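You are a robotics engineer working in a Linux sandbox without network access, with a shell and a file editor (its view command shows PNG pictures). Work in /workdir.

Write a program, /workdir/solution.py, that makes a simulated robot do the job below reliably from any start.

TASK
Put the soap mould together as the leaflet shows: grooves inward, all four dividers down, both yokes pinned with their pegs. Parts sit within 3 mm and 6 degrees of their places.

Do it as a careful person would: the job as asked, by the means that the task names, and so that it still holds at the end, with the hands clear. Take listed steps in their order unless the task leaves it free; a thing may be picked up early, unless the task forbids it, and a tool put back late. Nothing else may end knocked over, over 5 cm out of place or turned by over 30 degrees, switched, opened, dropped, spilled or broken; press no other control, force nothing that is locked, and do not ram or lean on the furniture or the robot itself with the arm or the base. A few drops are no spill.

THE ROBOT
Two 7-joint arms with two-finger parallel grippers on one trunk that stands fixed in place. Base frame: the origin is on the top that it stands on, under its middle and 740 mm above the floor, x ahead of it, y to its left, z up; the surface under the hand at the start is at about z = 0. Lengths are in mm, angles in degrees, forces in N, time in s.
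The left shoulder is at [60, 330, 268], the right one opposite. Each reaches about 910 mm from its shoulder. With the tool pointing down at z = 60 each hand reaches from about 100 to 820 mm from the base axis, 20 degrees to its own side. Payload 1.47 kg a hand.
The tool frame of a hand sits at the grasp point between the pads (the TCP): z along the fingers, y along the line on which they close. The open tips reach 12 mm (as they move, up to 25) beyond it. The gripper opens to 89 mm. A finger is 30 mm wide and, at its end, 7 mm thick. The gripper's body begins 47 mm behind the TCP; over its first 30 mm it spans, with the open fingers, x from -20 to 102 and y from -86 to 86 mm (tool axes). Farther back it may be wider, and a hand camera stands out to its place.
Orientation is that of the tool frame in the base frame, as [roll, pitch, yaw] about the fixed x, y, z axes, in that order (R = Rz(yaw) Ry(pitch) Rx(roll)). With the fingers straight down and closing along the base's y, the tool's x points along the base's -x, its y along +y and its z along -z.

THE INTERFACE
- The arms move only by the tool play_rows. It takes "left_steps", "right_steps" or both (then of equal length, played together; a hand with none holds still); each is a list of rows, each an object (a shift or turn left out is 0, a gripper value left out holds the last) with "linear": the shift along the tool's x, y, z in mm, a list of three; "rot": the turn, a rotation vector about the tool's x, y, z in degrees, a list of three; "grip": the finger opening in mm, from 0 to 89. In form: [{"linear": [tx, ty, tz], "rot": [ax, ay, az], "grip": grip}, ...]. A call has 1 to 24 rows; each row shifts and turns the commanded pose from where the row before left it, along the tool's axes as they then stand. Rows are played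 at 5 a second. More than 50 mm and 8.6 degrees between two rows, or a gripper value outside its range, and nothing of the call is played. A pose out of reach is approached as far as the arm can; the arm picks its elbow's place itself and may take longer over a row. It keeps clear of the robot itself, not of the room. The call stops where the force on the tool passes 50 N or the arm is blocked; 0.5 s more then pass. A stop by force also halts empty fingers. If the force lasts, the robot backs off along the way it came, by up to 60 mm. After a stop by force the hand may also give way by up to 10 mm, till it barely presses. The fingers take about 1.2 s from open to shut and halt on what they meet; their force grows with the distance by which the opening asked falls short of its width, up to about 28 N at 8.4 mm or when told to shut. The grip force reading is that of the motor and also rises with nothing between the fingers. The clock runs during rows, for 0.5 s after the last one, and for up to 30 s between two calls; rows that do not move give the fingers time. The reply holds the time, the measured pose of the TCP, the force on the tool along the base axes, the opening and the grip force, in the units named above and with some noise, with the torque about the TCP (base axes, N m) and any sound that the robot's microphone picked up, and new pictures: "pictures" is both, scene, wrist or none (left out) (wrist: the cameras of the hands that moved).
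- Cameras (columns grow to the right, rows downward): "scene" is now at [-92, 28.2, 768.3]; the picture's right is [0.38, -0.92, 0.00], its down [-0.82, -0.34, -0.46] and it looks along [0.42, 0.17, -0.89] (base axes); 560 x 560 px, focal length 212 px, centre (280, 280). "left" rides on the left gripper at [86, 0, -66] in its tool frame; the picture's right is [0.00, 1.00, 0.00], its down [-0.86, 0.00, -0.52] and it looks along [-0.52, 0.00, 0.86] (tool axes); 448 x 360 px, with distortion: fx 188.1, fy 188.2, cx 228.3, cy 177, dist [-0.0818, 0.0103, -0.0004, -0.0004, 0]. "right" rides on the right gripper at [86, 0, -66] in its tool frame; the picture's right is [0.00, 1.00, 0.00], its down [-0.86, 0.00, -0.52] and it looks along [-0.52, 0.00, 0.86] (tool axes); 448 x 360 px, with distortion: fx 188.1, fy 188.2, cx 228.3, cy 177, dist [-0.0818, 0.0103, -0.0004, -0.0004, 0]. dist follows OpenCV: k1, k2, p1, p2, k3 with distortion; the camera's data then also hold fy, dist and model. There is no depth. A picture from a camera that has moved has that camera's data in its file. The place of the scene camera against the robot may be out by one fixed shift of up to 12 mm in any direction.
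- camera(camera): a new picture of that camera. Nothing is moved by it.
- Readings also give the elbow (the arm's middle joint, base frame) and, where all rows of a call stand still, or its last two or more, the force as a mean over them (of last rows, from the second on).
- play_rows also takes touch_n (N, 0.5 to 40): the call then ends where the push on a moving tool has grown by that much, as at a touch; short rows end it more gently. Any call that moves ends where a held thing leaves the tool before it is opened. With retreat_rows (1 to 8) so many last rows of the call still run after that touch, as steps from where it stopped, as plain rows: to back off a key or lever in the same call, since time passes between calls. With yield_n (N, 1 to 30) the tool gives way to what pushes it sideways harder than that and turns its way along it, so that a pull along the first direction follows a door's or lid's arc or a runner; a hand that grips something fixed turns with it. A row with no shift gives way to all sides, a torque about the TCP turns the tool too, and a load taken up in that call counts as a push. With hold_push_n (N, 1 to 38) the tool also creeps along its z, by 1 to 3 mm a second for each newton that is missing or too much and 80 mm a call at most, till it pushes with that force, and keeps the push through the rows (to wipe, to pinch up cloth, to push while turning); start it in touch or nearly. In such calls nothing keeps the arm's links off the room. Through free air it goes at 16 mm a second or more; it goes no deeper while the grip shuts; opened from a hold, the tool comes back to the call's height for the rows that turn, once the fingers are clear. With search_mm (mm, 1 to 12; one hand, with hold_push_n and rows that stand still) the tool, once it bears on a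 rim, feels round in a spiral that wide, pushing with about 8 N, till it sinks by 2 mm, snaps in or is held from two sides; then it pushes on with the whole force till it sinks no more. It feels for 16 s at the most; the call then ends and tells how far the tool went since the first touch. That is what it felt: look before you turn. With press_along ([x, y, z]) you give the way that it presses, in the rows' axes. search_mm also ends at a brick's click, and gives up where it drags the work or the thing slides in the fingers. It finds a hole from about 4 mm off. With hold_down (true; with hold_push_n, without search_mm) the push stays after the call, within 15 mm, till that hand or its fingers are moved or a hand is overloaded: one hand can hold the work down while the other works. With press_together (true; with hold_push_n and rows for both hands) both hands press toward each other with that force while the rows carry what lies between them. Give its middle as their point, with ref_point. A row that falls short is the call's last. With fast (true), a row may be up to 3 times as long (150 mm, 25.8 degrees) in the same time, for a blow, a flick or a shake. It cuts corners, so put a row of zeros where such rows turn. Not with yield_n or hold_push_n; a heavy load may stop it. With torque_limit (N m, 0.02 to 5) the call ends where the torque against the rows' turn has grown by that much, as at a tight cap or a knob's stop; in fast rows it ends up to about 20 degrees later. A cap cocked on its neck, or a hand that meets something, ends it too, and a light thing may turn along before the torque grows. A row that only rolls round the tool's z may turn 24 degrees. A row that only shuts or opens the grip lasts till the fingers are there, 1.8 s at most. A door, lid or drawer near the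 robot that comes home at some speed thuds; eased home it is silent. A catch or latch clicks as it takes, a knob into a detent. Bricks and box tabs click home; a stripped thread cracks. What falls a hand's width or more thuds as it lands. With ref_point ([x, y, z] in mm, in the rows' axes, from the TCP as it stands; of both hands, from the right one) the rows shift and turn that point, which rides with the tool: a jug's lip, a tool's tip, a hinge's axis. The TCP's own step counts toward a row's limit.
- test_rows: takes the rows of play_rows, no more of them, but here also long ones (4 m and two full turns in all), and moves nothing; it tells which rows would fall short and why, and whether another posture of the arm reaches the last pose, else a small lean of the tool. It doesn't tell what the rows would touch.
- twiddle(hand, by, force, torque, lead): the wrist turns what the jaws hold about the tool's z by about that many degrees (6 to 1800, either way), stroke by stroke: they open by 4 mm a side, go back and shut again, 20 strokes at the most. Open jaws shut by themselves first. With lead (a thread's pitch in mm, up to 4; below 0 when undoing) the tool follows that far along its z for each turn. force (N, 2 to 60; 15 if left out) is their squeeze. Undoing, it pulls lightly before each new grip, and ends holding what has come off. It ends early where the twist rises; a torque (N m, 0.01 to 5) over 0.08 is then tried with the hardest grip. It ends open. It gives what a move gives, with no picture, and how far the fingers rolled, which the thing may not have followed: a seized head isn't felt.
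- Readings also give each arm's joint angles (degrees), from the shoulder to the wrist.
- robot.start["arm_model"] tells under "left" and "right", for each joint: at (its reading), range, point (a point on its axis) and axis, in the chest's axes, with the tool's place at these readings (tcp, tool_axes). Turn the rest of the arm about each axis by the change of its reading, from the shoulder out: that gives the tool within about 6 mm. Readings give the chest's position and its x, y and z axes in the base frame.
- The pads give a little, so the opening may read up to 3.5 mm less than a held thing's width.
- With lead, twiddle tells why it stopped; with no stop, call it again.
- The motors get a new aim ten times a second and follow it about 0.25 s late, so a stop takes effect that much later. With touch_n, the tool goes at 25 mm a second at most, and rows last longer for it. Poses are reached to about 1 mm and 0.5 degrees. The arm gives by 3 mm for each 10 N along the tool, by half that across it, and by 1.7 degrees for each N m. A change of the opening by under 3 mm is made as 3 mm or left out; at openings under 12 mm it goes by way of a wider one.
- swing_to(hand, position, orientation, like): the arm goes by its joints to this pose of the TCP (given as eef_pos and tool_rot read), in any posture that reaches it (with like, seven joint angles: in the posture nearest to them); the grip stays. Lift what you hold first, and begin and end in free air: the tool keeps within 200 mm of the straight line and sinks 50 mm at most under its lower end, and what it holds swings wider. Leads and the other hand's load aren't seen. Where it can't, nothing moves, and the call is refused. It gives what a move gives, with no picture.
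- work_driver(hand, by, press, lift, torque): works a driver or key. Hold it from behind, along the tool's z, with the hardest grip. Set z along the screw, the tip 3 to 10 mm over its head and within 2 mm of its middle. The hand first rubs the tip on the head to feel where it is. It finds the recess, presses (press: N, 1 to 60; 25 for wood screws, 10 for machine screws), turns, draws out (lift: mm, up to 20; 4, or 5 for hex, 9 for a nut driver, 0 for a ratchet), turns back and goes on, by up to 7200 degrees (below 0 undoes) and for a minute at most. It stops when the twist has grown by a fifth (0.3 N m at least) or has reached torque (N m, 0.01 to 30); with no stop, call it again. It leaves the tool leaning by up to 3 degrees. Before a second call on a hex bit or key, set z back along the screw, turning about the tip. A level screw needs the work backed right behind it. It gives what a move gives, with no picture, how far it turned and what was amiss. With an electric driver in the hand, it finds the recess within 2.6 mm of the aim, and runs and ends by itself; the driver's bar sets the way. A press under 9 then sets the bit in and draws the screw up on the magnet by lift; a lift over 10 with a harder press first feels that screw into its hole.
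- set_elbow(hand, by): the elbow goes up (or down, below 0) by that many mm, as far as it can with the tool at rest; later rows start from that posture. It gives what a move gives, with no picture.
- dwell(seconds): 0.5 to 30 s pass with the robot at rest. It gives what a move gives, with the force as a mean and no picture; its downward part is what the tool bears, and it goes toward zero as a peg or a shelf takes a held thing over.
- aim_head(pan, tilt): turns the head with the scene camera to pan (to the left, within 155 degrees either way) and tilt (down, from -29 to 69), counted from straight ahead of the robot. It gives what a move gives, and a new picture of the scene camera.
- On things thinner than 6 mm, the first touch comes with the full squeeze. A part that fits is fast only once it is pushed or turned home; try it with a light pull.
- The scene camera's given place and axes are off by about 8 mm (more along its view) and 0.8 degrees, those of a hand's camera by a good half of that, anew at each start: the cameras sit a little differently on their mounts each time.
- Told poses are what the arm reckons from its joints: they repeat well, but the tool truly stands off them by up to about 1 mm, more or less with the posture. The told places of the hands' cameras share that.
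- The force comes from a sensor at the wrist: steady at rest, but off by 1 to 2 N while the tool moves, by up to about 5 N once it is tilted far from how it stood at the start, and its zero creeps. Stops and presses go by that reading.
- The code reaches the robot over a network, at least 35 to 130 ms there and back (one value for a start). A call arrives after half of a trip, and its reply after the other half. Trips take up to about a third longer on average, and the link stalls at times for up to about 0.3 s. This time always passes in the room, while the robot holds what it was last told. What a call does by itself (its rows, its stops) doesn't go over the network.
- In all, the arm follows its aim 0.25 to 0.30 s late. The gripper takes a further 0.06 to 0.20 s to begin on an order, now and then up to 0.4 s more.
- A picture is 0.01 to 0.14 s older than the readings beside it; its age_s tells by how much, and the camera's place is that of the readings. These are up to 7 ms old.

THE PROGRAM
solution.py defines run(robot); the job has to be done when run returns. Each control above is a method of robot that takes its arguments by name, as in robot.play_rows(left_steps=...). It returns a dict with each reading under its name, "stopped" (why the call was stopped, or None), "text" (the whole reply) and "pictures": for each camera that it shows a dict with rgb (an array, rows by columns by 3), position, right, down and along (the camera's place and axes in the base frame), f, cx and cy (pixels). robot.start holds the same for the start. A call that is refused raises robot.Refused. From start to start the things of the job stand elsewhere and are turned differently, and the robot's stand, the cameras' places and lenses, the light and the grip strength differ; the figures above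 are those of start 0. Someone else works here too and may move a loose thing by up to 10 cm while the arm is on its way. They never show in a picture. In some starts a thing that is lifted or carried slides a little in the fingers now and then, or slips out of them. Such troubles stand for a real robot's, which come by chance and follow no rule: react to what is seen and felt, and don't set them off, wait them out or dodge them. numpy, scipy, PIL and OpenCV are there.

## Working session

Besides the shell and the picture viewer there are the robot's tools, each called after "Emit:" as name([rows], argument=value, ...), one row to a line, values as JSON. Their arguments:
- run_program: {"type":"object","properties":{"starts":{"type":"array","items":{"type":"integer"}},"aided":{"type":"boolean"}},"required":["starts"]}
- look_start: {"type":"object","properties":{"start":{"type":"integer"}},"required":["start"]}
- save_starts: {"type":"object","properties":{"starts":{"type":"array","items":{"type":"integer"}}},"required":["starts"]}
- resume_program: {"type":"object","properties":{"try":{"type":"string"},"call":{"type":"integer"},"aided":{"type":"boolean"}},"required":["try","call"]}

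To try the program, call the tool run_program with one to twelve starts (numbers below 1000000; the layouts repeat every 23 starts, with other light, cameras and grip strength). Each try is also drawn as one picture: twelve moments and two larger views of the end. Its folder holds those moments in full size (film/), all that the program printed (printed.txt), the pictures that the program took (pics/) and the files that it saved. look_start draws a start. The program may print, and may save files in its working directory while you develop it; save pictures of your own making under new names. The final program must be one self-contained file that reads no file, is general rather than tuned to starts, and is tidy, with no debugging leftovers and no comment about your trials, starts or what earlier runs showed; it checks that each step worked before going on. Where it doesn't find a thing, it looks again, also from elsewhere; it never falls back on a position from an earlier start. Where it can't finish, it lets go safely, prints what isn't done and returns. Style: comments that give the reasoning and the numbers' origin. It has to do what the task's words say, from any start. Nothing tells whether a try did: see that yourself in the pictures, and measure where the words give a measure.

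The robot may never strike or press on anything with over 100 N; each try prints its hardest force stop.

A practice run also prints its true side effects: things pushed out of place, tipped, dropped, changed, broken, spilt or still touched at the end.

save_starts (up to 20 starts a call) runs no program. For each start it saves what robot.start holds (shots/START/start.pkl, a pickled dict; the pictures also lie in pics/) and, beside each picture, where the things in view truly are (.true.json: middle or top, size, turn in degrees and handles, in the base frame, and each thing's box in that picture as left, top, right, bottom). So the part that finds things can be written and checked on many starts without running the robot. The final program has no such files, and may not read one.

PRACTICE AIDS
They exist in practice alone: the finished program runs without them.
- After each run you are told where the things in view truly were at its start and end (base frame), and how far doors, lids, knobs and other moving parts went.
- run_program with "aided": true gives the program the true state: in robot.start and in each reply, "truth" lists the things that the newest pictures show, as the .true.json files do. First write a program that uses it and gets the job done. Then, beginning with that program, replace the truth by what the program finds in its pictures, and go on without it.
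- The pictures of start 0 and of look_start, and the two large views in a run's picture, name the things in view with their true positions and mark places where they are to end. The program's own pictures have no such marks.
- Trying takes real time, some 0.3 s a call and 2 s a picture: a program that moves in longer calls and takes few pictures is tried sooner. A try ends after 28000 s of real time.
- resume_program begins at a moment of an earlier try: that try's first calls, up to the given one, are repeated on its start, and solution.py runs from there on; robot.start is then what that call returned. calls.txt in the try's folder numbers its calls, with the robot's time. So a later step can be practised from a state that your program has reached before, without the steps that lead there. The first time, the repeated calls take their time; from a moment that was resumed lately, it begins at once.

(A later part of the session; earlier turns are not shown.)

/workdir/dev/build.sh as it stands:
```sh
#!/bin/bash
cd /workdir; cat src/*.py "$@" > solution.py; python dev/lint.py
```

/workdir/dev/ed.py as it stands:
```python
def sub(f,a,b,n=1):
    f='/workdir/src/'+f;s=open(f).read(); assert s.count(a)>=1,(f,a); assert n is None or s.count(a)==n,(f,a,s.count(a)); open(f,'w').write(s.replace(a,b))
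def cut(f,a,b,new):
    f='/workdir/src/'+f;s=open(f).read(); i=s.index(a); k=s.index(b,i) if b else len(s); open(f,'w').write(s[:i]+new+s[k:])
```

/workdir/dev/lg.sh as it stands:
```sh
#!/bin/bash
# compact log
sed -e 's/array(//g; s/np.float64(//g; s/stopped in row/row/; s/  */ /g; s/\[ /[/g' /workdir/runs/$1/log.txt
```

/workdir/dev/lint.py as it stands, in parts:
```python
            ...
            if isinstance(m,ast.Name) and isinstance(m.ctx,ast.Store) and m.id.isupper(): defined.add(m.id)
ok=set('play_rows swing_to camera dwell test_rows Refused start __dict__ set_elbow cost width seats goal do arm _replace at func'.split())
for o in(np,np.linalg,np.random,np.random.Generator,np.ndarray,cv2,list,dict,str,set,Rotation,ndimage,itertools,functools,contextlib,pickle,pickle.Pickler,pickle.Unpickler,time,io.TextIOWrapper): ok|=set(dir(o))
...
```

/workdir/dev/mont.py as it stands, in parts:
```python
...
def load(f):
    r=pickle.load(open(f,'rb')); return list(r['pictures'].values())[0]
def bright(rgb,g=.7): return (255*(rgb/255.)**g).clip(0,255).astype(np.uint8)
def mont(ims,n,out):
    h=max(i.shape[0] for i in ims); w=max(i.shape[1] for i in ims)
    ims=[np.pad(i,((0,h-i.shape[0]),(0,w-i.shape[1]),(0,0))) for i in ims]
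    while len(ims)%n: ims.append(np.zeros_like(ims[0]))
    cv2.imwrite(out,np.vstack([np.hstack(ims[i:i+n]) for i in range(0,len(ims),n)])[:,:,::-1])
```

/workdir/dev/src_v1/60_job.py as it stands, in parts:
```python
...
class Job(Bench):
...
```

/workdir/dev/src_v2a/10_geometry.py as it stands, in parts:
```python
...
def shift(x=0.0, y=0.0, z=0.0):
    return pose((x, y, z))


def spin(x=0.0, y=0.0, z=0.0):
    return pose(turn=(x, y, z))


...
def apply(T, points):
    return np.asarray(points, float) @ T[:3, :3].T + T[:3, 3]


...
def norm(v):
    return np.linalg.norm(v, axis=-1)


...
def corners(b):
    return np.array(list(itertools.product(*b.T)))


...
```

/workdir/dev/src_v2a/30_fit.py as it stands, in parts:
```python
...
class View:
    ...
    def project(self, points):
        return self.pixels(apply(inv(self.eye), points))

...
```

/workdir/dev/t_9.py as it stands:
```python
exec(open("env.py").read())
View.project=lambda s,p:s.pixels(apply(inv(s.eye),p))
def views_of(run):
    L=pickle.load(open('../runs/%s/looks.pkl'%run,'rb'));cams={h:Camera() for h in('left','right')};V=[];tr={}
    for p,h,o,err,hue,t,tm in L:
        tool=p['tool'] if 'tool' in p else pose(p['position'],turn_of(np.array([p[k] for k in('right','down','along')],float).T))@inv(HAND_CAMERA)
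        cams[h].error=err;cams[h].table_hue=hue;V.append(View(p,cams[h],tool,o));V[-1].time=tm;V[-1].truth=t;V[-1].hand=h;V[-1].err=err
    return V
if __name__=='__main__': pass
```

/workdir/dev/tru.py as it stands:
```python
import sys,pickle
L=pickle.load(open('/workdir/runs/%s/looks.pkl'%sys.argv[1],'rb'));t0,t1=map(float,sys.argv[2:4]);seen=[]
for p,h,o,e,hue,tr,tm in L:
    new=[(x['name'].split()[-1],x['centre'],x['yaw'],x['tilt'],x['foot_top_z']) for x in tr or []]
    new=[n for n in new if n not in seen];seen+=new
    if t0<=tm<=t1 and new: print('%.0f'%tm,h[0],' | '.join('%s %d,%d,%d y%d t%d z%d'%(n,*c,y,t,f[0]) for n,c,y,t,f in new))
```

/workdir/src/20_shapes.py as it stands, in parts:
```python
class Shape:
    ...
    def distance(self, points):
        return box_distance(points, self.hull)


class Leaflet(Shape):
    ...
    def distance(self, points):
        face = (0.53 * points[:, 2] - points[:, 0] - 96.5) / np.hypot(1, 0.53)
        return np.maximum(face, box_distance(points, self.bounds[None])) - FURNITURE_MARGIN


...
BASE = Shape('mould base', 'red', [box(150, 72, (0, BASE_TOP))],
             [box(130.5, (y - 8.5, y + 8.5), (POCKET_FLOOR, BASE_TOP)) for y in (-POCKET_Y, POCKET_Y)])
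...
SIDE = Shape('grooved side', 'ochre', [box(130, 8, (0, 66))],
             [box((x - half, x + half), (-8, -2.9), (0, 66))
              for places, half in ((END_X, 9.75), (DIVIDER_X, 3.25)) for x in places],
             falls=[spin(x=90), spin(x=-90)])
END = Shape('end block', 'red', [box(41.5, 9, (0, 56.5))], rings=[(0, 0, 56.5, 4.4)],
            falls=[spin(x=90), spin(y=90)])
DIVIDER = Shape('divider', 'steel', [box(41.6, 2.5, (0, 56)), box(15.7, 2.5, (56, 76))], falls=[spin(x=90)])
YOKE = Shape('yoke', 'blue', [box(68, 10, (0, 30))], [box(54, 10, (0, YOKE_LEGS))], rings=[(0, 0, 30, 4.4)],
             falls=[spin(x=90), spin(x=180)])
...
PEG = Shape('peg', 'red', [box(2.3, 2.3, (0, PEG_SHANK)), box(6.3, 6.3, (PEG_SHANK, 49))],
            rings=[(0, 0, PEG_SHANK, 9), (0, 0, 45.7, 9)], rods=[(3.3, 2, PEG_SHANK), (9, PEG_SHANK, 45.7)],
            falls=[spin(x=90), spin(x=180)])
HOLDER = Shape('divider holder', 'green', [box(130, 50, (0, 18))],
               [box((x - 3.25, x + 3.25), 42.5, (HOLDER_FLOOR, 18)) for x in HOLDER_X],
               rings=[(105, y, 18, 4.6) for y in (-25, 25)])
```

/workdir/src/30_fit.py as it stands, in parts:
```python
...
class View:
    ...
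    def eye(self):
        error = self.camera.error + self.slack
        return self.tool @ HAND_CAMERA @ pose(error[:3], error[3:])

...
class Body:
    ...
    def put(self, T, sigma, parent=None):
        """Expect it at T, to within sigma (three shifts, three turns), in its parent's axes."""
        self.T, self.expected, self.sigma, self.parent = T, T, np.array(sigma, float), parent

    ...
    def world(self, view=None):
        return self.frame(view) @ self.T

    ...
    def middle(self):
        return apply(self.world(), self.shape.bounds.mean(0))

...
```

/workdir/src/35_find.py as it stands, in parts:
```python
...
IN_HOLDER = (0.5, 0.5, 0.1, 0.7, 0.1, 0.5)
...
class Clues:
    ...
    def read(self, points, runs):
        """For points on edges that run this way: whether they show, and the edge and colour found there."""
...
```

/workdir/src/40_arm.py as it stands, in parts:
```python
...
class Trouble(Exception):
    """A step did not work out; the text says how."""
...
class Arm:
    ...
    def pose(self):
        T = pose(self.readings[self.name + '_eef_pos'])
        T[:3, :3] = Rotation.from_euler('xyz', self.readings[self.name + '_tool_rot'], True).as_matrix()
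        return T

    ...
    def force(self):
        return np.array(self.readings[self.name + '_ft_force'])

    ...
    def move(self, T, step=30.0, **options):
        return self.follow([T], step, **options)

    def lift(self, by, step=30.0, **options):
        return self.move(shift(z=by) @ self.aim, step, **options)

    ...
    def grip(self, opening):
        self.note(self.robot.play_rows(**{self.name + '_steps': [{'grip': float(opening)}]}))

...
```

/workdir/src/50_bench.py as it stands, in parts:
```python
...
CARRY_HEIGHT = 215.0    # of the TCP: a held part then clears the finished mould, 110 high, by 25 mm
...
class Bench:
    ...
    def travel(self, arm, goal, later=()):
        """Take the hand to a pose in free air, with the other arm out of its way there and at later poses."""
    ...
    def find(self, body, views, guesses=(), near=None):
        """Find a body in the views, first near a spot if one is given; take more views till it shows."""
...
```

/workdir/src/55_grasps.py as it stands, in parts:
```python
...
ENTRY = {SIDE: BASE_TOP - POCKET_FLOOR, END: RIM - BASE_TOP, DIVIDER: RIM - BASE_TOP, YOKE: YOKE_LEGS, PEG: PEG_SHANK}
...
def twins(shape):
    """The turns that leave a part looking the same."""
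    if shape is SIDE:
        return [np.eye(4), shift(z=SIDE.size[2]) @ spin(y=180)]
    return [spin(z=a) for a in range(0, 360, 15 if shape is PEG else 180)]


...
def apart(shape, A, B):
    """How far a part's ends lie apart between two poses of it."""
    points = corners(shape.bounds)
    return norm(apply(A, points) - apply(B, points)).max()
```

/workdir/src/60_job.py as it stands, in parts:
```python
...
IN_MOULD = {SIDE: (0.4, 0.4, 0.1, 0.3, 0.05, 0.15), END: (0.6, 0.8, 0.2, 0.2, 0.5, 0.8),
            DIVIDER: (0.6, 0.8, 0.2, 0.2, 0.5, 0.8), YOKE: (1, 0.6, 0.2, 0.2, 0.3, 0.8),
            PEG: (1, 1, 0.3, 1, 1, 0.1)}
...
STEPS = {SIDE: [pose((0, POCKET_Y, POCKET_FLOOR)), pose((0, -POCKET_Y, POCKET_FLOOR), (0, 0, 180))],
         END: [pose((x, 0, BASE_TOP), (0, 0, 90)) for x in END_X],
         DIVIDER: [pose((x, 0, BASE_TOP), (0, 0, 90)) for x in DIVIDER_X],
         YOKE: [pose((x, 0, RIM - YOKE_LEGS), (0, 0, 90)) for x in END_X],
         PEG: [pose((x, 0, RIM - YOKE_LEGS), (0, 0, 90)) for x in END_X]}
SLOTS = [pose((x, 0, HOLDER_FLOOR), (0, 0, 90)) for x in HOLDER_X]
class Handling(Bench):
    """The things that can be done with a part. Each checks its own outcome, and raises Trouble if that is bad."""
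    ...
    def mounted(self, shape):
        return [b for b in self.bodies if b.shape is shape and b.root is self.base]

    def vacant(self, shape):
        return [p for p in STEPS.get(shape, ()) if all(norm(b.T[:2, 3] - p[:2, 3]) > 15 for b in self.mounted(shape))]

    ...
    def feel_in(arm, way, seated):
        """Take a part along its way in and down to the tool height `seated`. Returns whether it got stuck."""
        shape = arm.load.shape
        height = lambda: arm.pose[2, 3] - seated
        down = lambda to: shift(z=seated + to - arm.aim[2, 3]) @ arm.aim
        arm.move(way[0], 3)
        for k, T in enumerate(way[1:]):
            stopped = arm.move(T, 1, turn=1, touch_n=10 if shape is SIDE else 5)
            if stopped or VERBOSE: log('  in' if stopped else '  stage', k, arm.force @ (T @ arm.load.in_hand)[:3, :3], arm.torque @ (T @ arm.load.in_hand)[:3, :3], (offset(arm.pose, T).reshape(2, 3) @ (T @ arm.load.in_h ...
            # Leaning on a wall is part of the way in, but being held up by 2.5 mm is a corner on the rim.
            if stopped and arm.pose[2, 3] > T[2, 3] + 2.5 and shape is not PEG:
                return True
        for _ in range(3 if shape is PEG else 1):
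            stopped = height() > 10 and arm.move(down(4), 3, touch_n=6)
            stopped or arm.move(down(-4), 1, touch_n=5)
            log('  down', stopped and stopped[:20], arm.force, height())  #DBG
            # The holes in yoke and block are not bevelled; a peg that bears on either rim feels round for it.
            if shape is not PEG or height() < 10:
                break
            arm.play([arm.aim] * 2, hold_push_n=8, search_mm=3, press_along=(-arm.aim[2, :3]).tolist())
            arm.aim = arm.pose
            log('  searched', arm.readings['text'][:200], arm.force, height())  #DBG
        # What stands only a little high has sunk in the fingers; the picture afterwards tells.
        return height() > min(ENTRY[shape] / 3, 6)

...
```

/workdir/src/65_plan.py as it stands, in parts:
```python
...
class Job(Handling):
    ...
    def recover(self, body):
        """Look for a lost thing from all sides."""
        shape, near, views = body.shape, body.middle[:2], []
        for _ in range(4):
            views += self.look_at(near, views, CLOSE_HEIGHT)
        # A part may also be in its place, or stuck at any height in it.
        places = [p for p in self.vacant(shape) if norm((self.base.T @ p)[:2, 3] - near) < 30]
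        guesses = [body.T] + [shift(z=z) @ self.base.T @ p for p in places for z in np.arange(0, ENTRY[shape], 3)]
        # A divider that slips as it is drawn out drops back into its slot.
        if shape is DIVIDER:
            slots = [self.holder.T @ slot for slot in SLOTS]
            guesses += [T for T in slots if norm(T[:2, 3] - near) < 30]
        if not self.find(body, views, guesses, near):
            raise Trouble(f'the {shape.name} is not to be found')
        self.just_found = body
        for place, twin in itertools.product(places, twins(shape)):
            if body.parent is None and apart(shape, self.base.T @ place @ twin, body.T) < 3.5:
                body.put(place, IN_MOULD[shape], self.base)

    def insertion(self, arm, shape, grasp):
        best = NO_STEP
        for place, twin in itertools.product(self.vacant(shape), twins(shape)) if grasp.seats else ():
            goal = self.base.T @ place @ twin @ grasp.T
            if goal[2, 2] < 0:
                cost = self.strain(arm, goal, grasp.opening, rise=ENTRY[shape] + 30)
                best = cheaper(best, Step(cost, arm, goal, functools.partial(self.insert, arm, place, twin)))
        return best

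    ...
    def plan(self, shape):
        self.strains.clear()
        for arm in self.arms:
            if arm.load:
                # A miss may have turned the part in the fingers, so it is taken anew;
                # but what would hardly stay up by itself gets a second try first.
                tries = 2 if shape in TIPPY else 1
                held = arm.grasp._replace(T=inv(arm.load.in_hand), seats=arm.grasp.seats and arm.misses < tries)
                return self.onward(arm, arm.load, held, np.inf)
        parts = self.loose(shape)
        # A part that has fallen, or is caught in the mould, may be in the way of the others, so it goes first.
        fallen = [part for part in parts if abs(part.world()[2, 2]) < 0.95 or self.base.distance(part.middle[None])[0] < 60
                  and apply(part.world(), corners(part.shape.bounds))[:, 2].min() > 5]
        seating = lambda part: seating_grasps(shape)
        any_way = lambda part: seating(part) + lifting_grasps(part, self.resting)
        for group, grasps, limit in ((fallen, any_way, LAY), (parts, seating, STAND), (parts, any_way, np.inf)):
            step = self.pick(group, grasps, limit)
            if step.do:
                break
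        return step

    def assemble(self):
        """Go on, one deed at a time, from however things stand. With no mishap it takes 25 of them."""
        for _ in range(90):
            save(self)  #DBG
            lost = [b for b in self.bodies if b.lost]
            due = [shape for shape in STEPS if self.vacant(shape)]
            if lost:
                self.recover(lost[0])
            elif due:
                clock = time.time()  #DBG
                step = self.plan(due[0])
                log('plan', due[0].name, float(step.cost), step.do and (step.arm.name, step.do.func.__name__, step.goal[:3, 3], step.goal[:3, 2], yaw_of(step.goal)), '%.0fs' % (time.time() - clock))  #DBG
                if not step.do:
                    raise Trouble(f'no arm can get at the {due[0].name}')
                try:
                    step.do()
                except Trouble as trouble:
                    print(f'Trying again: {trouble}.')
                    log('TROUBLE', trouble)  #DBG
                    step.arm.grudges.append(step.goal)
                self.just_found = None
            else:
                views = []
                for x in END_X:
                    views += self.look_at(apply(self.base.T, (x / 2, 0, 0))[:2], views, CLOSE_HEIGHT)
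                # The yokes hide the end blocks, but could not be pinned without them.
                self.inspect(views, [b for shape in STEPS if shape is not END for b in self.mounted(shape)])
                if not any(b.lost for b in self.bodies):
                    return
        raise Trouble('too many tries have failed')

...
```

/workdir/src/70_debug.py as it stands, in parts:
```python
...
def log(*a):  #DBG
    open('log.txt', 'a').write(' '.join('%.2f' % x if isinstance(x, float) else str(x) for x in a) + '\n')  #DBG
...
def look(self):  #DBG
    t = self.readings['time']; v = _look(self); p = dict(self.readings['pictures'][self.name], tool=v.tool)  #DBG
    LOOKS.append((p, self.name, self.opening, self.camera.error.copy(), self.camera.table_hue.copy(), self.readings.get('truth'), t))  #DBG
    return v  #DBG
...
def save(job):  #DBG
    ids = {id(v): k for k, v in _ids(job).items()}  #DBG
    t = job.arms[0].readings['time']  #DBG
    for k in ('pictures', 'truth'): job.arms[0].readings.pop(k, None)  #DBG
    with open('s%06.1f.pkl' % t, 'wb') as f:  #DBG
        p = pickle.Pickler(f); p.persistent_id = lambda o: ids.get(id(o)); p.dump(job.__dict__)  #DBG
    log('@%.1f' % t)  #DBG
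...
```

```bash
cd /workdir && python - <<'E'
exec(open('dev/ed.py').read())
cut('65_plan.py','        # A part may also be in its place, or stuck','    def insertion','''        # A part may also be in its place or stuck at any height in it, and a divider back in its slot.
        homes = [(place, IN_MOULD[shape], self.base) for place in self.vacant(shape)]
        homes += [(slot, IN_HOLDER, self.holder) for slot in SLOTS if shape is DIVIDER]
        guesses = [body.T] + [shift(z=z) @ parent.T @ T for T, _, parent in homes if norm((parent.T @ T)[:2, 3] - near) < 30
                              for z in np.arange(0, ENTRY[shape] if parent is self.base else 1, 3)]
        if not self.find(body, views, guesses, near):
            raise Trouble(f'the {shape.name} is not to be found')
        self.just_found = body
        for (T, play, parent), twin in itertools.product(homes, twins(shape)):
            if body.parent is None and apart(shape, parent.T @ T @ twin, body.T) < 3.5:
                body.put(T, play, parent)

''')
sub('65_plan.py','''abs(part.world()[2, 2]) < 0.95 or self.base.distance(part.middle[None])[0] < 60
                  and apply(part.world(), corners(part.shape.bounds))[:, 2].min() > 5]''','''abs(part.world()[2, 2]) < 0.95 or part.middle[2] > shape.size[2] / 2 + 6]''')
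sub('65_plan.py','''        for _ in range(90):
            save(self)  #DBG
''','''        setbacks = collections.Counter()        # for each number of places still vacant
        for _ in range(90):
            save(self)  #DBG
''')
sub('65_plan.py','''                    print(f'Trying again: {trouble}.')
                    log('TROUBLE', trouble)  #DBG
''','''                    log('TROUBLE', trouble)  #DBG
                    left = sum(len(self.vacant(shape)) for shape in due)
                    setbacks[left] += 1
                    if setbacks[left] > 12:
                        raise
                    print(f'Trying again: {trouble}.')
''')
E
cat > dev/x_win.py <<'E'
ERRS = {SIDE: [(0,2.2,0),(0,-2.2,0),(3,0,0),(-3,0,0),(0,0,.7),(0,0,-.7)],
        END: [(0,2,0),(0,-2,0),(1.5,0,0),(-1.5,0,0),(0,0,1.6),(0,0,-1.6)],
        DIVIDER: [(0,2,0),(0,-2,0),(1.5,0,0),(-1.5,0,0),(0,0,1.6),(0,0,-1.6)],
        YOKE: [(1.5,0,0),(-1.5,0,0),(0,0,2)], PEG: [(2,0,0),(0,-2,0),(-1.5,1.5,0)]}
SH={'mould base':BASE,'grooved side':SIDE,'end block':END,'blue yoke':YOKE,'divider':DIVIDER,'divider holder':HOLDER,'locking peg':PEG}
_way_in = way_in; _feel = Handling.feel_in; _insert = Handling.insert; ERR = [None]
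def way_in(s, e, f):
    E = np.eye(4) if ERR[0] is None else pose((*ERR[0][:2], 0), (0, 0, ERR[0][2]))
    return [E @ T for T in _way_in(s, e, f)]
def feel(arm, way, seated):
    stuck = _feel(arm, way, seated); part = arm.load
    arm.look(); c = apply(arm.pose @ part.in_hand, part.shape.bounds.mean(0)); tr = arm.readings['truth']
    t = min((x for x in tr if SH.get(x['name']) is part.shape), key=lambda x: norm(x['centre'] - c))
    log('TRIAL', part.shape.name, ERR[0], 'stuck', stuck, 'dz %.0f tilt %d' % (t['centre'][2] - part.shape.size[2] / 2 - STEPS[part.shape][0][2, 3], t['tilt']),
        'sides', [x['tilt'] for x in tr if x['name'] == 'grooved side'], 'F', arm.force)
    BAD[0] = stuck or t['tilt'] > 1
    return stuck or ERR[0] is not None
BAD = [False]
Handling.feel_in = staticmethod(feel)
def insert(self, arm, place, twin):
    while True:
        errs = ERRS[arm.load.shape]; ERR[0] = errs.pop(0) if errs else None
        try: return _insert(self, arm, place, twin)
        except Trouble as t:
            if ERR[0] is None or BAD[0] or 'go down' not in str(t): raise
            arm.misses = 0
Handling.insert = insert
E
bash dev/build.sh dev/x_win.py
```

```text
BAD {('yaws', 723), ('Counter', 1937)}
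unused: ['HOLDER_FLOOR']
```

Emit:
run_program(starts=[19], aided=true)

```text
start 19: the program ran to its end; ended at 1468 s after 908 calls; force stops 0; side effects: none; picture: runs/025_start19/film.png
truly, at the start (base frame, mm): mould base middle [170.0, -99.0, 10.0], turned 105.0 degrees; grooved side middle [298.0, 202.0, 33.0], turned 66.0 degrees; end block middle [48.0, 138.0, 28.0], turned -178.0 degrees; blue yoke middle [410.0, -27.0, 15.0], turned -83.0 degrees; locking peg middle [418.0, -540.0, 25.0], turned -80.0 degrees; grooved side middle [193.0, -426.0, 33.0], turned -109.0 degrees; end block middle [419.0, 127.0, 28.0], turned 179.0 degrees; blue yoke middle [380.0, 405.0, 15.0], turned -126.0 degrees; locking peg middle [329.0, -512.0, 25.0], turned -96.0 degrees; divider middle [363.0, -198.0, 42.0], turned -86.0 degrees; divider middle [366.0, -248.0, 42.0], turned -86.0 degrees; divider middle [369.0, -298.0, 42.0], turned -86.0 degrees; divider middle [372.0, -348.0, 42.0], turned -86.0 degrees; divider holder middle [369.0, -303.0, 9.0], turned -86.0 degrees; leaflet middle [609.0, -139.0, 133.0], turned -93.0 degrees
truly, at the end (base frame, mm): mould base middle [183.0, -113.0, 10.0], turned 103.0 degrees; grooved side middle [228.0, -103.0, 44.0], turned -77.0 degrees; end block middle [208.0, -215.0, 48.0], turned 103.0 degrees; blue yoke middle [159.0, -12.0, 76.0], turned 103.0 degrees; locking peg middle [208.0, -215.0, 86.0], turned -53.0 degrees; grooved side middle [139.0, -124.0, 44.0], turned 103.0 degrees; end block middle [159.0, -12.0, 48.0], turned -77.0 degrees; blue yoke middle [208.0, -215.0, 76.0], turned -77.0 degrees; locking peg middle [159.0, -12.0, 86.0], turned -65.0 degrees; divider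 middle [196.0, -170.0, 58.0], turned -77.0 degrees; divider middle [169.0, -56.0, 58.0], turned 103.0 degrees; divider middle [178.0, -94.0, 58.0], turned 103.0 degrees; divider middle [187.0, -132.0, 58.0], turned 103.0 degrees; soap pot middle [630.0, 390.0, 65.0], turned -82.0 degrees; divider holder middle [369.0, -303.0, 9.0], turned -86.0 degrees
Trying again: the grooved side did not go down.
Trying again: the divider did not go down.
Trying again: the divider did not go down.
The mould is put together.
```

```bash
cd /workdir; sed -i "s/ok=set('play_rows/ok=set('yaws Counter play_rows/" dev/lint.py; bash dev/lg.sh 025_start19 | grep -E "TRIAL|TROUBLE|^ in |searched|placed|^put|footing|^room" | cut -c1-190
```

```text
footing leaflet 0.79 [610. -138.] -2.00
footing pot 0.71 [625. 390.] 0.00
footing leaflet 0.79 [610. -138.] -2.00
footing pot 0.74 [625. 387.] 0.00
footing leaflet 0.79 [610. -138.] -2.00
footing pot 0.74 [625. 387.] 0.00
room [-80. -804.] [760. 636.] [[-1.21, 3.27, -1.31, 0.05, 0.07, -0.32]), [3.72, 5.7 , 12.2 , 0.24, -0.08, 0.38])]
TRIAL grooved side (0, 2.2, 0) stuck False dz 0 tilt 0 sides [0, 0] F [-0.5 0.4 0.4]
TRIAL grooved side (0, -2.2, 0) stuck False dz 0 tilt 0 sides [0, 0] F [-0.5 -0.3 -0.1]
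TRIAL grooved side (3, 0, 0) stuck False dz 0 tilt 0 sides [0, 0] F [0. 0.7 -0.8]
TRIAL grooved side (-3, 0, 0) stuck False dz 0 tilt 0 sides [0, 0] F [0. 0.5 -1.1]
TRIAL grooved side (0, 0, 0.7) stuck False dz 0 tilt 0 sides [0, 0] F [-0.5 0.1 0.3]
TRIAL grooved side (0, 0, -0.7) stuck False dz 0 tilt 0 sides [0, 0] F [-0.2 0.1 -0.6]
TRIAL grooved side None stuck False dz 0 tilt 0 sides [0, 0] F [-0.9 0.2 0.3]
 placed grooved side 0.97 [-0.08 -45.47 10.94] [-0.05 -0.02 0.03] height 0.12
TRIAL grooved side None stuck True dz 0 tilt 1 sides [0, 1] F [-0.5 0.3 0.1]
TROUBLE the grooved side did not go down
put [-0.52 0.49 4.35 -0.36 0.43 0.17] [-0.8 0.6 -0.5]
TRIAL grooved side None stuck False dz 0 tilt 0 sides [0, 0] F [-0.8 -1.3 0.2]
 placed grooved side 0.98 [0.15 45.71 10.97] [0.05 -0.03 0.17] height 0.25
 in 2 [0.16 -1.16 0.18] [0.02 0.05 0.05] [0.6 -1.2 1.05 -0.18 0.14 0.2 ]
 in 7 [0.02 -0.63 -0.4 ] [0.05 -0.05 0.01] [-0.32 -1.21 0.96 0.05 -0.36 -0.62]
TRIAL end block (0, 2, 0) stuck False dz -0 tilt 0 sides [0, 0] F [0. 1. 0.1]
TRIAL end block (0, -2, 0) stuck False dz -0 tilt 0 sides [0, 0] F [0.4 -0.5 0.1]
TRIAL end block (1.5, 0, 0) stuck False dz -0 tilt 0 sides [0, 0] F [1. 0.2 0.7]
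TRIAL end block (-1.5, 0, 0) stuck False dz -0 tilt 0 sides [0, 0] F [0.3 0.5 0.5]
TRIAL end block (0, 0, 1.6) stuck False dz -0 tilt 0 sides [0, 0] F [0.4 -0.9 0.5]
 in 2 [-0.25 -0.86 0.33] [-0.01 0.03 0.07] [0.25 -0.95 0.81 -0.03 -0.13 0.24]
TRIAL end block (0, 0, -1.6) stuck False dz -0 tilt 0 sides [0, 0] F [0.8 0. 0.8]
TRIAL end block None stuck False dz -0 tilt 0 sides [0, 0] F [0.9 0. 0.7]
 placed end block 0.97 [104.13 1.27 20.12] [-0.09 -0.02 0.02] height 0.73
put [0.5 -0.96 0.5 -0.11 -0.06 -0. ] [0.5 0.3 1.1]
 in 8 [0.92 -0.49 0.04] [-0.01 0.19 0.03] [-0.23 -0.89 1.1 -0.27 0.17 0.67]
TRIAL end block None stuck False dz -0 tilt 1 sides [0, 0] F [-1. 0.1 0.6]
 placed end block 0.98 [-104.62 1.23 20.16] [-0. -0.19 0.19] height 0.50
TRIAL divider (0, 2, 0) stuck False dz 0 tilt 1 sides [0, 0] F [-0.9 0.1 0.6]
 in 6 [-1.79 -0.31 1.52] [0.07 -0.05 0.03] [3.15 0.27 3.18 -0. 1.52 -0.03]
TRIAL divider (0, -2, 0) stuck True dz 54 tilt 4 sides [5, 0] F [-1.6 -0.7 1.6]
TROUBLE the divider did not go down
TRIAL divider (1.5, 0, 0) stuck False dz 0 tilt 0 sides [0, 0] F [-1. 0.2 0.9]
TRIAL divider (-1.5, 0, 0) stuck False dz 0 tilt 0 sides [0, 0] F [-2.1 -0.7 0.2]
 in 6 [0.49 0.25 2.03] [-0.02 0.26 0.02] [1.71 -0.44 3.16 -0.04 1.22 0.28]
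TRIAL divider (0, 0, 1.6) stuck True dz 54 tilt 4 sides [0, 0] F [-0.5 -0.4 2. ]
TROUBLE the divider did not go down
TRIAL divider (0, 0, -1.6) stuck False dz 0 tilt 0 sides [0, 0] F [-0.6 -0.9 1.1]
TRIAL divider None stuck False dz 0 tilt 1 sides [0, 0] F [-1.1 -1. 0.9]
 placed divider 0.89 [-58.46 1.06 20.01] [-0.04 -0.12 -0.01] height 0.76
TRIAL divider None stuck False dz 0 tilt 0 sides [0, 0] F [0.3 0.4 1.2]
 placed divider 0.96 [58.26 0.98 19.99] [-0.05 -0.4 -0.05] height -0.91
TRIAL divider None stuck False dz 0 tilt 1 sides [0, 0] F [-0.5 -0.2 0.1]
 placed divider 0.90 [-19.22 0.34 19.99] [-0.01 0.39 -0.1 ] height -0.19
TRIAL divider None stuck False dz 0 tilt 1 sides [0, 0] F [0.3 1.2 1.2]
 placed divider 0.92 [19.44 0.67 19.98] [-0.04 -0.14 0.25] height -1.80
TRIAL yoke (1.5, 0, 0) stuck False dz 0 tilt 0 sides [2, 0] F [1. 0.9 0.8]
TRIAL yoke (-1.5, 0, 0) stuck False dz 0 tilt 0 sides [0, 0] F [0.2 0.8 1. ]
TRIAL yoke (0, 0, 2) stuck False dz 0 tilt 0 sides [0, 0] F [0. 1.1 0.9]
TRIAL yoke None stuck False dz 0 tilt 0 sides [0, 0] F [0. 0.9 0.9]
 placed yoke 0.98 [103.85 -0.79 61.18] [-0.09 -0.05 0.02] height 0.61
TRIAL yoke None stuck False dz 0 tilt 0 sides [0, 0] F [-0.1 1.2 1.1]
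 placed yoke 0.99 [-104.12 0.86 61.32] [-0.18 -0.01 0.01] height 1.26
TRIAL peg (2, 0, 0) stuck False dz 0 tilt 0 sides [0, 0] F [-0.3 0. -0.1]
 in 0 [0.56 -0.71 -0.1 ] [0.08 0.1 0.03] [-0.15 0.09 6.73 0.07 0.02 -0.08]
 searched time: 1381.6
TRIAL peg (0, -2, 0) stuck False dz 0 tilt 0 sides [0, 0] F [-1. 0. -0.1]
TRIAL peg (-1.5, 1.5, 0) stuck False dz 0 tilt 0 sides [0, 0] F [-1.6 0.2 0.3]
TRIAL peg None stuck False dz 0 tilt 0 sides [0, 0] F [-1. 0. 0.2]
 placed peg 0.77 [-104.64 -0.47 60.94] [-0.27 0.25 0. ] height -1.00
TRIAL peg None stuck False dz 0 tilt 0 sides [0, 0] F [-0.8 -0.2 0.1]
 placed peg 0.85 [103.91 0.28 61.02] [-0.28 -0.02 0. ] height 0.37
 placed grooved side 0.98 [-0.2 -45.51 10.98] [-0.12 0.01 -0.04] height -0.25
 placed grooved side 0.86 [-0.05 45.62 10.97] [-0.11 0. 0. ] height 0.14
 placed divider 0.93 [-58.52 0.76 19.98] [-0.02 0.4 0.62] height -0.17
 placed divider 0.91 [58.59 0.4 19.95] [-0.01 0.13 0.07] height -0.16
 placed divider 0.92 [19.65 0.5 19.9 ] [-0.02 0.02 0.1 ] height -0.40
 placed divider 0.92 [-19.39 0.72 19.96] [-0.03 0.34 0.22] height -0.15
 placed yoke 0.98 [103.77 -0.19 61.05] [0.04 -0.08 -0.22] height 0.12
 placed yoke 0.98 [-105.23 0.17 61.1 ] [0.01 0.16 -0.63] height 0.72
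 placed peg 0.86 [-105.13 -0.06 61.03] [0.12 -0.26 -0. ] height 0.53
 placed peg 0.92 [103.74 0.08 61.05] [0.04 0.32 -0. ] height 0.42
```

```bash
cd /workdir; ls runs/025_start19 | grep -v -E "^k[0-9]|^s[0-9]" ; bash dev/lg.sh 025_start19 | grep -B8 -A1 "grooved side None stuck True" | cut -c1-150
python - <<'E'
exec(open('dev/ed.py').read())
sub('60_job.py','''        arm.move(way[0], 3)
        for k, T in enumerate(way[1:]):
            stopped = arm.move(T, 1, turn=1, touch_n=10 if shape is SIDE else 5)
''','''        arm.move(way[0], 3)
        idle = arm.force[2]
        for k, T in enumerate(way[1:]):
            stopped = arm.move(T, 1, turn=1, touch_n=5 if shape in (YOKE, PEG) else 10)
''')
sub('60_job.py','''            # Leaning on a wall is part of the way in, but being held up by 2.5 mm is a corner on the rim.
            if stopped and arm.pose[2, 3] > T[2, 3] + 2.5 and shape is not PEG:
                return True
''','''            # Light touches are part of the way in, but being held up by 2.5 mm is a corner on the rim.
            if stopped and arm.pose[2, 3] > T[2, 3] + 2.5 and shape is not PEG:
                return True
        # So is a lasting push on a block or divider, which turns in the fingers before it stops the hand.
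        if shape in (END, DIVIDER): log('  push', float(arm.force[2] - idle))  #DBG
        if shape in (END, DIVIDER) and arm.force[2] - idle > 3.5:
            return True
''')
E
cat > dev/x_drop.py <<'E'
_take = Handling.take; _insert = Handling.insert; _survey = Job.survey; DROPS = {}; RNG = [None]; SEEN = []
def survey(self):
    _survey(self); r = RNG[0] = np.random.default_rng(SEED + int(self.base.T[0, 3] * 7 + self.base.T[1, 3]) % 1000)
    for k in r.choice(12, NDROP, replace=False): DROPS[int(k)] = 'lift' if r.random() < .65 else 'way'
    log('DROPS', DROPS)
Job.survey = survey
def drop(arm, mode):
    r = RNG[0]; a = r.uniform(0, 2 * np.pi); t = r.uniform(3, 16)
    log('DROP', mode, arm.load.shape.name, arm.aim[:3, 3])
    arm.move(arm.aim @ spin(t * np.cos(a), t * np.sin(a)))
    arm.robot.play_rows(**{arm.name + '_steps': [{'grip': float(min(89, arm.grasp.width + 14))}]}); arm.robot.dwell(seconds=.6)
    arm.grip(0)
def count(self): return sum(len(self.mounted(s)) for s in STEPS)
def take(self, arm, part, grasp, later):
    _take(self, arm, part, grasp, later)
    if DROPS.get(count(self)) == 'lift':
        del DROPS[count(self)]; arm.lift(RNG[0].uniform(0, 40)); drop(arm, 'lift')
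def insert(self, arm, place, twin):
    if DROPS.get(count(self)) == 'way':
        del DROPS[count(self)]; T = arm.aim.copy(); f = RNG[0].uniform(.2, .9)
        T[:3, 3] += f * ((self.base.T @ place)[:3, 3] - T[:3, 3]); T[2, 3] = CARRY_HEIGHT
        with contextlib.suppress(Trouble): self.travel(arm, T)
        drop(arm, 'way')
    _insert(self, arm, place, twin)
Handling.take, Handling.insert = take, insert
SEED, NDROP = 1, 3
E
bash dev/build.sh dev/x_drop.py
```

```text
calls.txt
film
film.png
log.txt
looks.pkl
pics
printed.txt
solution.py
plan grooved side 6.56 ('right', 'insert', [130.02, -90.91, 79.78]), [0.06, -0.25, -0.97]), 103.90348190441819)) 0s
 regard 0.27 [-0.01 0.62 0.17 0.04 -0.04 -0.28]
 base 0.86 [-0.07 0.75 -0.01]
 k018
 regard 0.43 [-0.16 0.17 -0.92 -0.35 -0.09 -0.16]
 base 0.60 [0.07 -0.19 0.16]
 k019
 down False [-0.5 0.3 0.1] 4.33
TRIAL grooved side None stuck True dz 0 tilt 1 sides [0, 1] F [-0.5 0.3 0.1]
TROUBLE the grooved side did not go down
lint ok
unused: ['HOLDER_FLOOR', 'SEEN']
```

Emit:
run_program(starts=[20,1], aided=true)

```text
start 20: the program ran to its end; ended at 1086 s after 562 calls; force stops 0; side effects: none; picture: runs/026_start20/film.png
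truly, at the start (base frame, mm): mould base middle [337.0, 6.0, 10.0], turned -117.0 degrees; grooved side middle [236.0, 367.0, 33.0], turned 86.0 degrees; end block middle [337.0, 314.0, 28.0], turned -94.0 degrees; blue yoke middle [99.0, 147.0, 15.0], turned -147.0 degrees; locking peg middle [161.0, -342.0, 9.0], turned 94.0 degrees; grooved side middle [231.0, -360.0, 33.0], turned -98.0 degrees; end block middle [320.0, 231.0, 28.0], turned 89.0 degrees; blue yoke middle [359.0, 426.0, 15.0], turned 88.0 degrees; locking peg middle [416.0, -432.0, 25.0], turned -103.0 degrees; divider middle [338.0, -202.0, 42.0], turned -88.0 degrees; divider middle [339.0, -252.0, 42.0], turned -88.0 degrees; divider middle [341.0, -302.0, 42.0], turned -88.0 degrees; divider middle [343.0, -352.0, 42.0], turned -88.0 degrees; leaflet middle [601.0, 90.0, 133.0], turned -87.0 degrees; divider holder middle [341.0, -307.0, 9.0], turned -88.0 degrees
truly, at the end (base frame, mm): mould base middle [333.0, 4.0, 10.0], turned -117.0 degrees; grooved side middle [373.0, -17.0, 44.0], turned -117.0 degrees; end block middle [381.0, 96.0, 48.0], turned -117.0 degrees; blue yoke middle [99.0, 147.0, 15.0], turned -147.0 degrees; locking peg middle [161.0, -342.0, 9.0], turned 94.0 degrees; grooved side middle [293.0, 25.0, 44.0], turned 63.0 degrees; end block middle [285.0, -89.0, 48.0], turned 63.0 degrees; blue yoke middle [359.0, 426.0, 15.0], turned 88.0 degrees; locking peg middle [416.0, -432.0, 25.0], turned -103.0 degrees; divider middle [324.0, -14.0, 58.0], turned -117.0 degrees; divider middle [360.0, 56.0, 58.0], turned -117.0 degrees; divider middle [306.0, -48.0, 58.0], turned 62.0 degrees; divider middle [307.0, -361.0, 59.0], turned -88.0 degrees; soap pot middle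 [630.0, 490.0, 65.0], turned -82.0 degrees
Trying again: the grooved side has slipped out of the fingers.
Trying again: the end block has slipped out of the fingers.
Trying again: the divider has slipped out of the fingers.
Trying again: the divider does not show where it was.
Not finished: no arm can get at the divider. Not in place: 1 x divider, 2 x yoke, 2 x peg.

start 1: the program ran to its end; ended at 914 s after 524 calls; force stops 0; side effects: none; picture: runs/026_start1/film.png
truly, at the start (base frame, mm): mould base middle [231.0, -118.0, 10.0], turned -176.0 degrees; grooved side middle [282.0, 299.0, 33.0], turned 79.0 degrees; end block middle [402.0, 275.0, 28.0], turned 105.0 degrees; blue yoke middle [432.0, 124.0, 15.0], turned 3.0 degrees; grooved side middle [247.0, -408.0, 33.0], turned -90.0 degrees; end block middle [165.0, 137.0, 28.0], turned -86.0 degrees; blue yoke middle [460.0, 419.0, 15.0], turned -25.0 degrees; locking peg middle [499.0, -363.0, 25.0], turned 5.0 degrees; divider middle [350.0, -299.0, 42.0], turned -89.0 degrees; divider middle [350.0, -349.0, 42.0], turned -89.0 degrees; divider middle [351.0, -399.0, 42.0], turned -89.0 degrees; divider middle [351.0, -449.0, 42.0], turned -89.0 degrees; leaflet middle [606.0, -106.0, 133.0], turned -94.0 degrees; divider holder middle [351.0, -404.0, 9.0], turned -89.0 degrees
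truly, at the end (base frame, mm): mould base middle [236.0, -117.0, 10.0], turned -176.0 degrees; grooved side middle [233.0, -71.0, 44.0], turned 4.0 degrees; end block middle [340.0, -110.0, 48.0], turned 4.0 degrees; blue yoke middle [340.0, -110.0, 76.0], turned -176.0 degrees; locking peg middle [340.0, -110.0, 86.0], turned 133.0 degrees; grooved side middle [239.0, -162.0, 44.0], turned -176.0 degrees; end block middle [132.0, -124.0, 48.0], turned -176.0 degrees; blue yoke middle [132.0, -125.0, 76.0], turned 4.0 degrees; locking peg middle [469.0, -265.0, 9.0], turned 179.0 degrees; divider middle [294.0, -113.0, 58.0], turned 4.0 degrees; divider middle [178.0, -122.0, 58.0], turned 4.0 degrees; divider middle [217.0, -119.0, 58.0], turned 4.0 degrees; divider middle [255.0, -116.0, 58.0], turned 4.0 degrees; leaflet middle [606.0, -106.0, 133.0], turned -94.0 degrees; divider holder middle [351.0, -404.0, 9.0], turned -89.0 degrees; soap pot middle [630.0, 440.0, 65.0], turned -82.0 degrees
Trying again: the grooved side has slipped out of the fingers.
Trying again: the yoke has slipped out of the fingers.
Trying again: the peg has slipped out of the fingers.
Not finished: no arm can get at the peg. Not in place: 1 x peg.
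```

```bash
cd /workdir; for r in 026_start20 026_start1; do bash dev/lg.sh $r | awk '/^room/{r=1} r' | grep -E "^@|^plan|DROP|TROUBLE|^find|GIVE|^over|^feel|^take|^put|NOWAY" | awk '/^@/{t=$1;next} /DROP |TROUBLE/{n=7} n>0{print t,$0;n--}' | cut -c1-150; echo; done; bash dev/lg.sh 026_start20 | grep "^ push" | tr '\n' ' '
```

```text
@140.4 DROP lift grooved side [224.22 -400.26 172.26]
@140.4 TROUBLE the grooved side has slipped out of the fingers
@167.5 find grooved side 0.85 [234.82 -358.03 0.2 ] -101.06 [0. 0. 1.] 4
@186.3 plan grooved side 5.27 ('right', 'take', [242.67, -317.84, 68.08]), [-0.05, -0.25, -0.97]), -101.05741260680774)) 0s
@205.4 plan grooved side 0.28 ('right', 'insert', [274.8 , -9.81, 78.61]), [0.12, 0.23, -0.97]), 62.64556657270609)) 0s
@235.1 plan end block 0.78 ('right', 'take', [319.64, 230.97, 57.39]), [0., 0., -1.]), -0.541847726743537)) 0s
@235.1 DROP lift end block [319.74 229.55 139.79]
@235.1 TROUBLE the end block has slipped out of the fingers
@258.0 find end block 0.72 [395.29 240.04 0.13] -28.88 [0. 0. 1.] 4
@286.6 plan end block 0.64 ('left', 'take', [395.28, 240.03, 57.45]), [0., 0., -1.]), -28.878956337897733)) 0s
@305.0 plan end block 0.41 ('left', 'insert', [284.23, -90.66, 76.86]), [-0., 0., -1.]), -27.15816498614033)) 0s
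@338.4 plan end block 0.75 ('left', 'take', [336.79, 314.63, 57.4 ]), [-0., 0., -1.]), -3.968520787176229)) 0s
@355.4 plan end block 0.40 ('left', 'insert', [380.67, 95.97, 77.48]), [-0., -0., -1.]), -27.18880957718257)) 0s
@390.6 plan divider 0.87 ('left', 'take', [337.21, -202.68, 81.11]), [0., -0., -1.]), 1.7969389415342878)) 1s
@550.7 DROP lift divider [341.59 -352.57 175.76]
@550.7 TROUBLE the divider has slipped out of the fingers
@572.5 find divider 0.42 [122.51 -322.68 3.49] 71.24 [0.06 0.52 0.85] 4
@572.5 find divider 0.34 [123.28 -322.84 3.51] 71.03 [0.06 0.52 0.85] 6
@572.5 find divider 0.30 [123.13 -322.97 3.51] 71.19 [0.06 0.52 0.85] 10
@572.5 find divider 0.48 [-12.02 54.16 -0.01] -157.34 [-0. 0. 1.] 12
@647.8 plan divider 53.27 ('left', 'take', [24.04, 69.21, 41.6 ]), [-0.46, -0.19, -0.87]), 22.656990577700768)) 3s
@647.8 TROUBLE the divider does not show where it was
@670.0 find divider 0.37 [-33.12 18.1 16.36] -170.67 [0.39 0.12 0.91] 4
@670.0 find divider 0.34 [-33.21 18.16 16.37] -170.73 [0.39 0.12 0.91] 6
@670.0 find divider 0.32 [-33.24 18.22 16.39] -170.93 [0.39 0.12 0.91] 10
@670.0 find divider 0.33 [-33.34 18.33 16.41] -171.16 [0.39 0.12 0.91] 12
@670.0 find divider 0.32 [-33.34 18.21 16.41] -170.99 [0.39 0.12 0.91] 20
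@670.0 find divider 0.33 [-33.01 17.88 16.39] -170.58 [0.39 0.12 0.91] 22

@135.1 DROP lift grooved side [246.75 -447.36 156.22]
@135.1 TROUBLE the grooved side has slipped out of the fingers
@163.3 find grooved side 0.82 [195.23 -422.26 7.75] 86.11 [-0. 1. -0.] 4
@185.3 plan grooved side 42.68 ('right', 'take', [223.93, -486.67, 23.21]), [0.02, 0.26, -0.97]), 86.1117650314956)) 3s
@185.3 feel row 13 (r [-0.46 -0.15 -5. -0.02 -0.01 0.03] 4.99
@210.9 plan grooved side 31.96 ('right', 'hand_over', [289.76, -36.21, 283.08]), [-0.17, 0.7 , -0.69]), 13.324999367237478)) 2s
@210.9 over 0.78 [0.89 0.54 0.57 -0.33 -0.23 0.1 ] None k007
@238.7 plan grooved side 0.18 ('left', 'insert', [275.06, -158.76, 75.87]), [0., 0., -1.]), 3.900114092781902)) 0s
@597.9 DROP way yoke [403.83 50.92 215. ]
@597.9 TROUBLE the yoke has slipped out of the fingers
@607.6 find yoke 0.93 [490.69 68.48 10.05] -77.87 [-0. 1. -0.] 4
@649.8 plan yoke 43.68 ('right', 'take', [463.18, 87.05, 29.06]), [0.05, -0.25, -0.97]), 102.12524304432436)) 24s
@649.8 feel row 10 (r [-0.15 0.7 -1.39 -0.03 0.09 0.19] 0.96
@700.3 plan yoke 37.21 ('right', 'hand_over', [352.85, -21.74, 284.13]), [0.09, 0.72, -0.69]), -7.505058727314741)) 1s
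@700.3 over 0.75 [0.63 0.04 0.26 -0.04 0.02 -0.03] None k037
@725.9 plan yoke 1.77 ('left', 'insert', [337.72, -77.02, 103.98]), [0., -0., -1.]), 94.10938052679522)) 0s
@812.5 DROP way peg [372.51 -160.34 215. ]
@812.5 TROUBLE the peg has slipped out of the fingers
@823.0 find peg 0.57 [470.54 -288.97 8.92] -177.87 [-0. 1. 0.] 4
@823.0 find peg 0.59 [469.98 -289.19 8.93] -178.61 [0. 1. -0.] 6
@866.6 plan peg 3.49 ('right', 'take', [163.54, -463.17, 59.89]), [-0.13, 0.22, -0.97]), -59.539834806681874)) 2s
@889.9 plan peg 1.15 ('right', 'insert', [340.4 , -110.51, 121.38]), [-0.02, 0.26, -0.97]), -85.7597518231422)) 1s
@910.7 plan peg inf None 0s
@910.7 GIVE UP no arm can get at the peg

 push -0.20  push -0.50  push -0.50  push 0.40  push -0.10 
```

```bash
cd /workdir/dev; cat > last.py <<'E'
# last.py RUN t0 n [x y z]: montage of n looks from time t0 on, cropped round a point
exec(open("t_9.py").read().split("if __name__")[0])
ims=[]
for a in sys.argv[1:]:
    run,t0,n,*xyz=a.split(':');V=[v for v in views_of(run) if v.time>=float(t0)][:int(n)]
    for v in V:
        im=cv2.resize(bright(v.rgb),None,fx=2,fy=2,interpolation=cv2.INTER_CUBIC)
        uv=np.clip(v.project(np.array(xyz,float))*2,150,(746,570)).astype(int)
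        ims.append(im[uv[1]-150:uv[1]+150,uv[0]-150:uv[0]+150])
mont(ims,4,'a.png')
E
tail -3 ../runs/026_start20/calls.txt | cut -c1-80; python - <<'E'
import pickle
for r in('026_start20','026_start1'): print([round(l[-1]) for l in pickle.load(open('../runs/%s/looks.pkl'%r,'rb'))][-14:])
E
```

```text
557 1070.0 s camera
558 1084.8 s play_rows
559 1086.4 s play_rows
[943, 948, 954, 959, 984, 992, 1025, 1028, 1032, 1037, 1047, 1051, 1059, 1070]
[775, 780, 790, 804, 830, 842, 846, 853, 864, 867, 882, 896, 900, 911]
```

```bash
cd /workdir/dev; python last.py 026_start20:570:4:307:-361:40 026_start1:822:8:469:-265:9;  python tru.py 026_start1 800 920; python tru.py 026_start20 550 640
```

```text
830 r peg 469,-265,9 y179 t90 z-2
896 r peg 341,-110,186 y133 t0 z162
900 r peg 340,-110,127 y133 t0 z103
911 r peg 340,-110,86 y133 t0 z61
551 r block 285,-89,48 y63 t0 z20 | divider 360,56,58 y-117 t0 z20 | divider 306,-48,58 y62 t0 z20
578 r divider 307,-361,59 y-88 t73 z8
```

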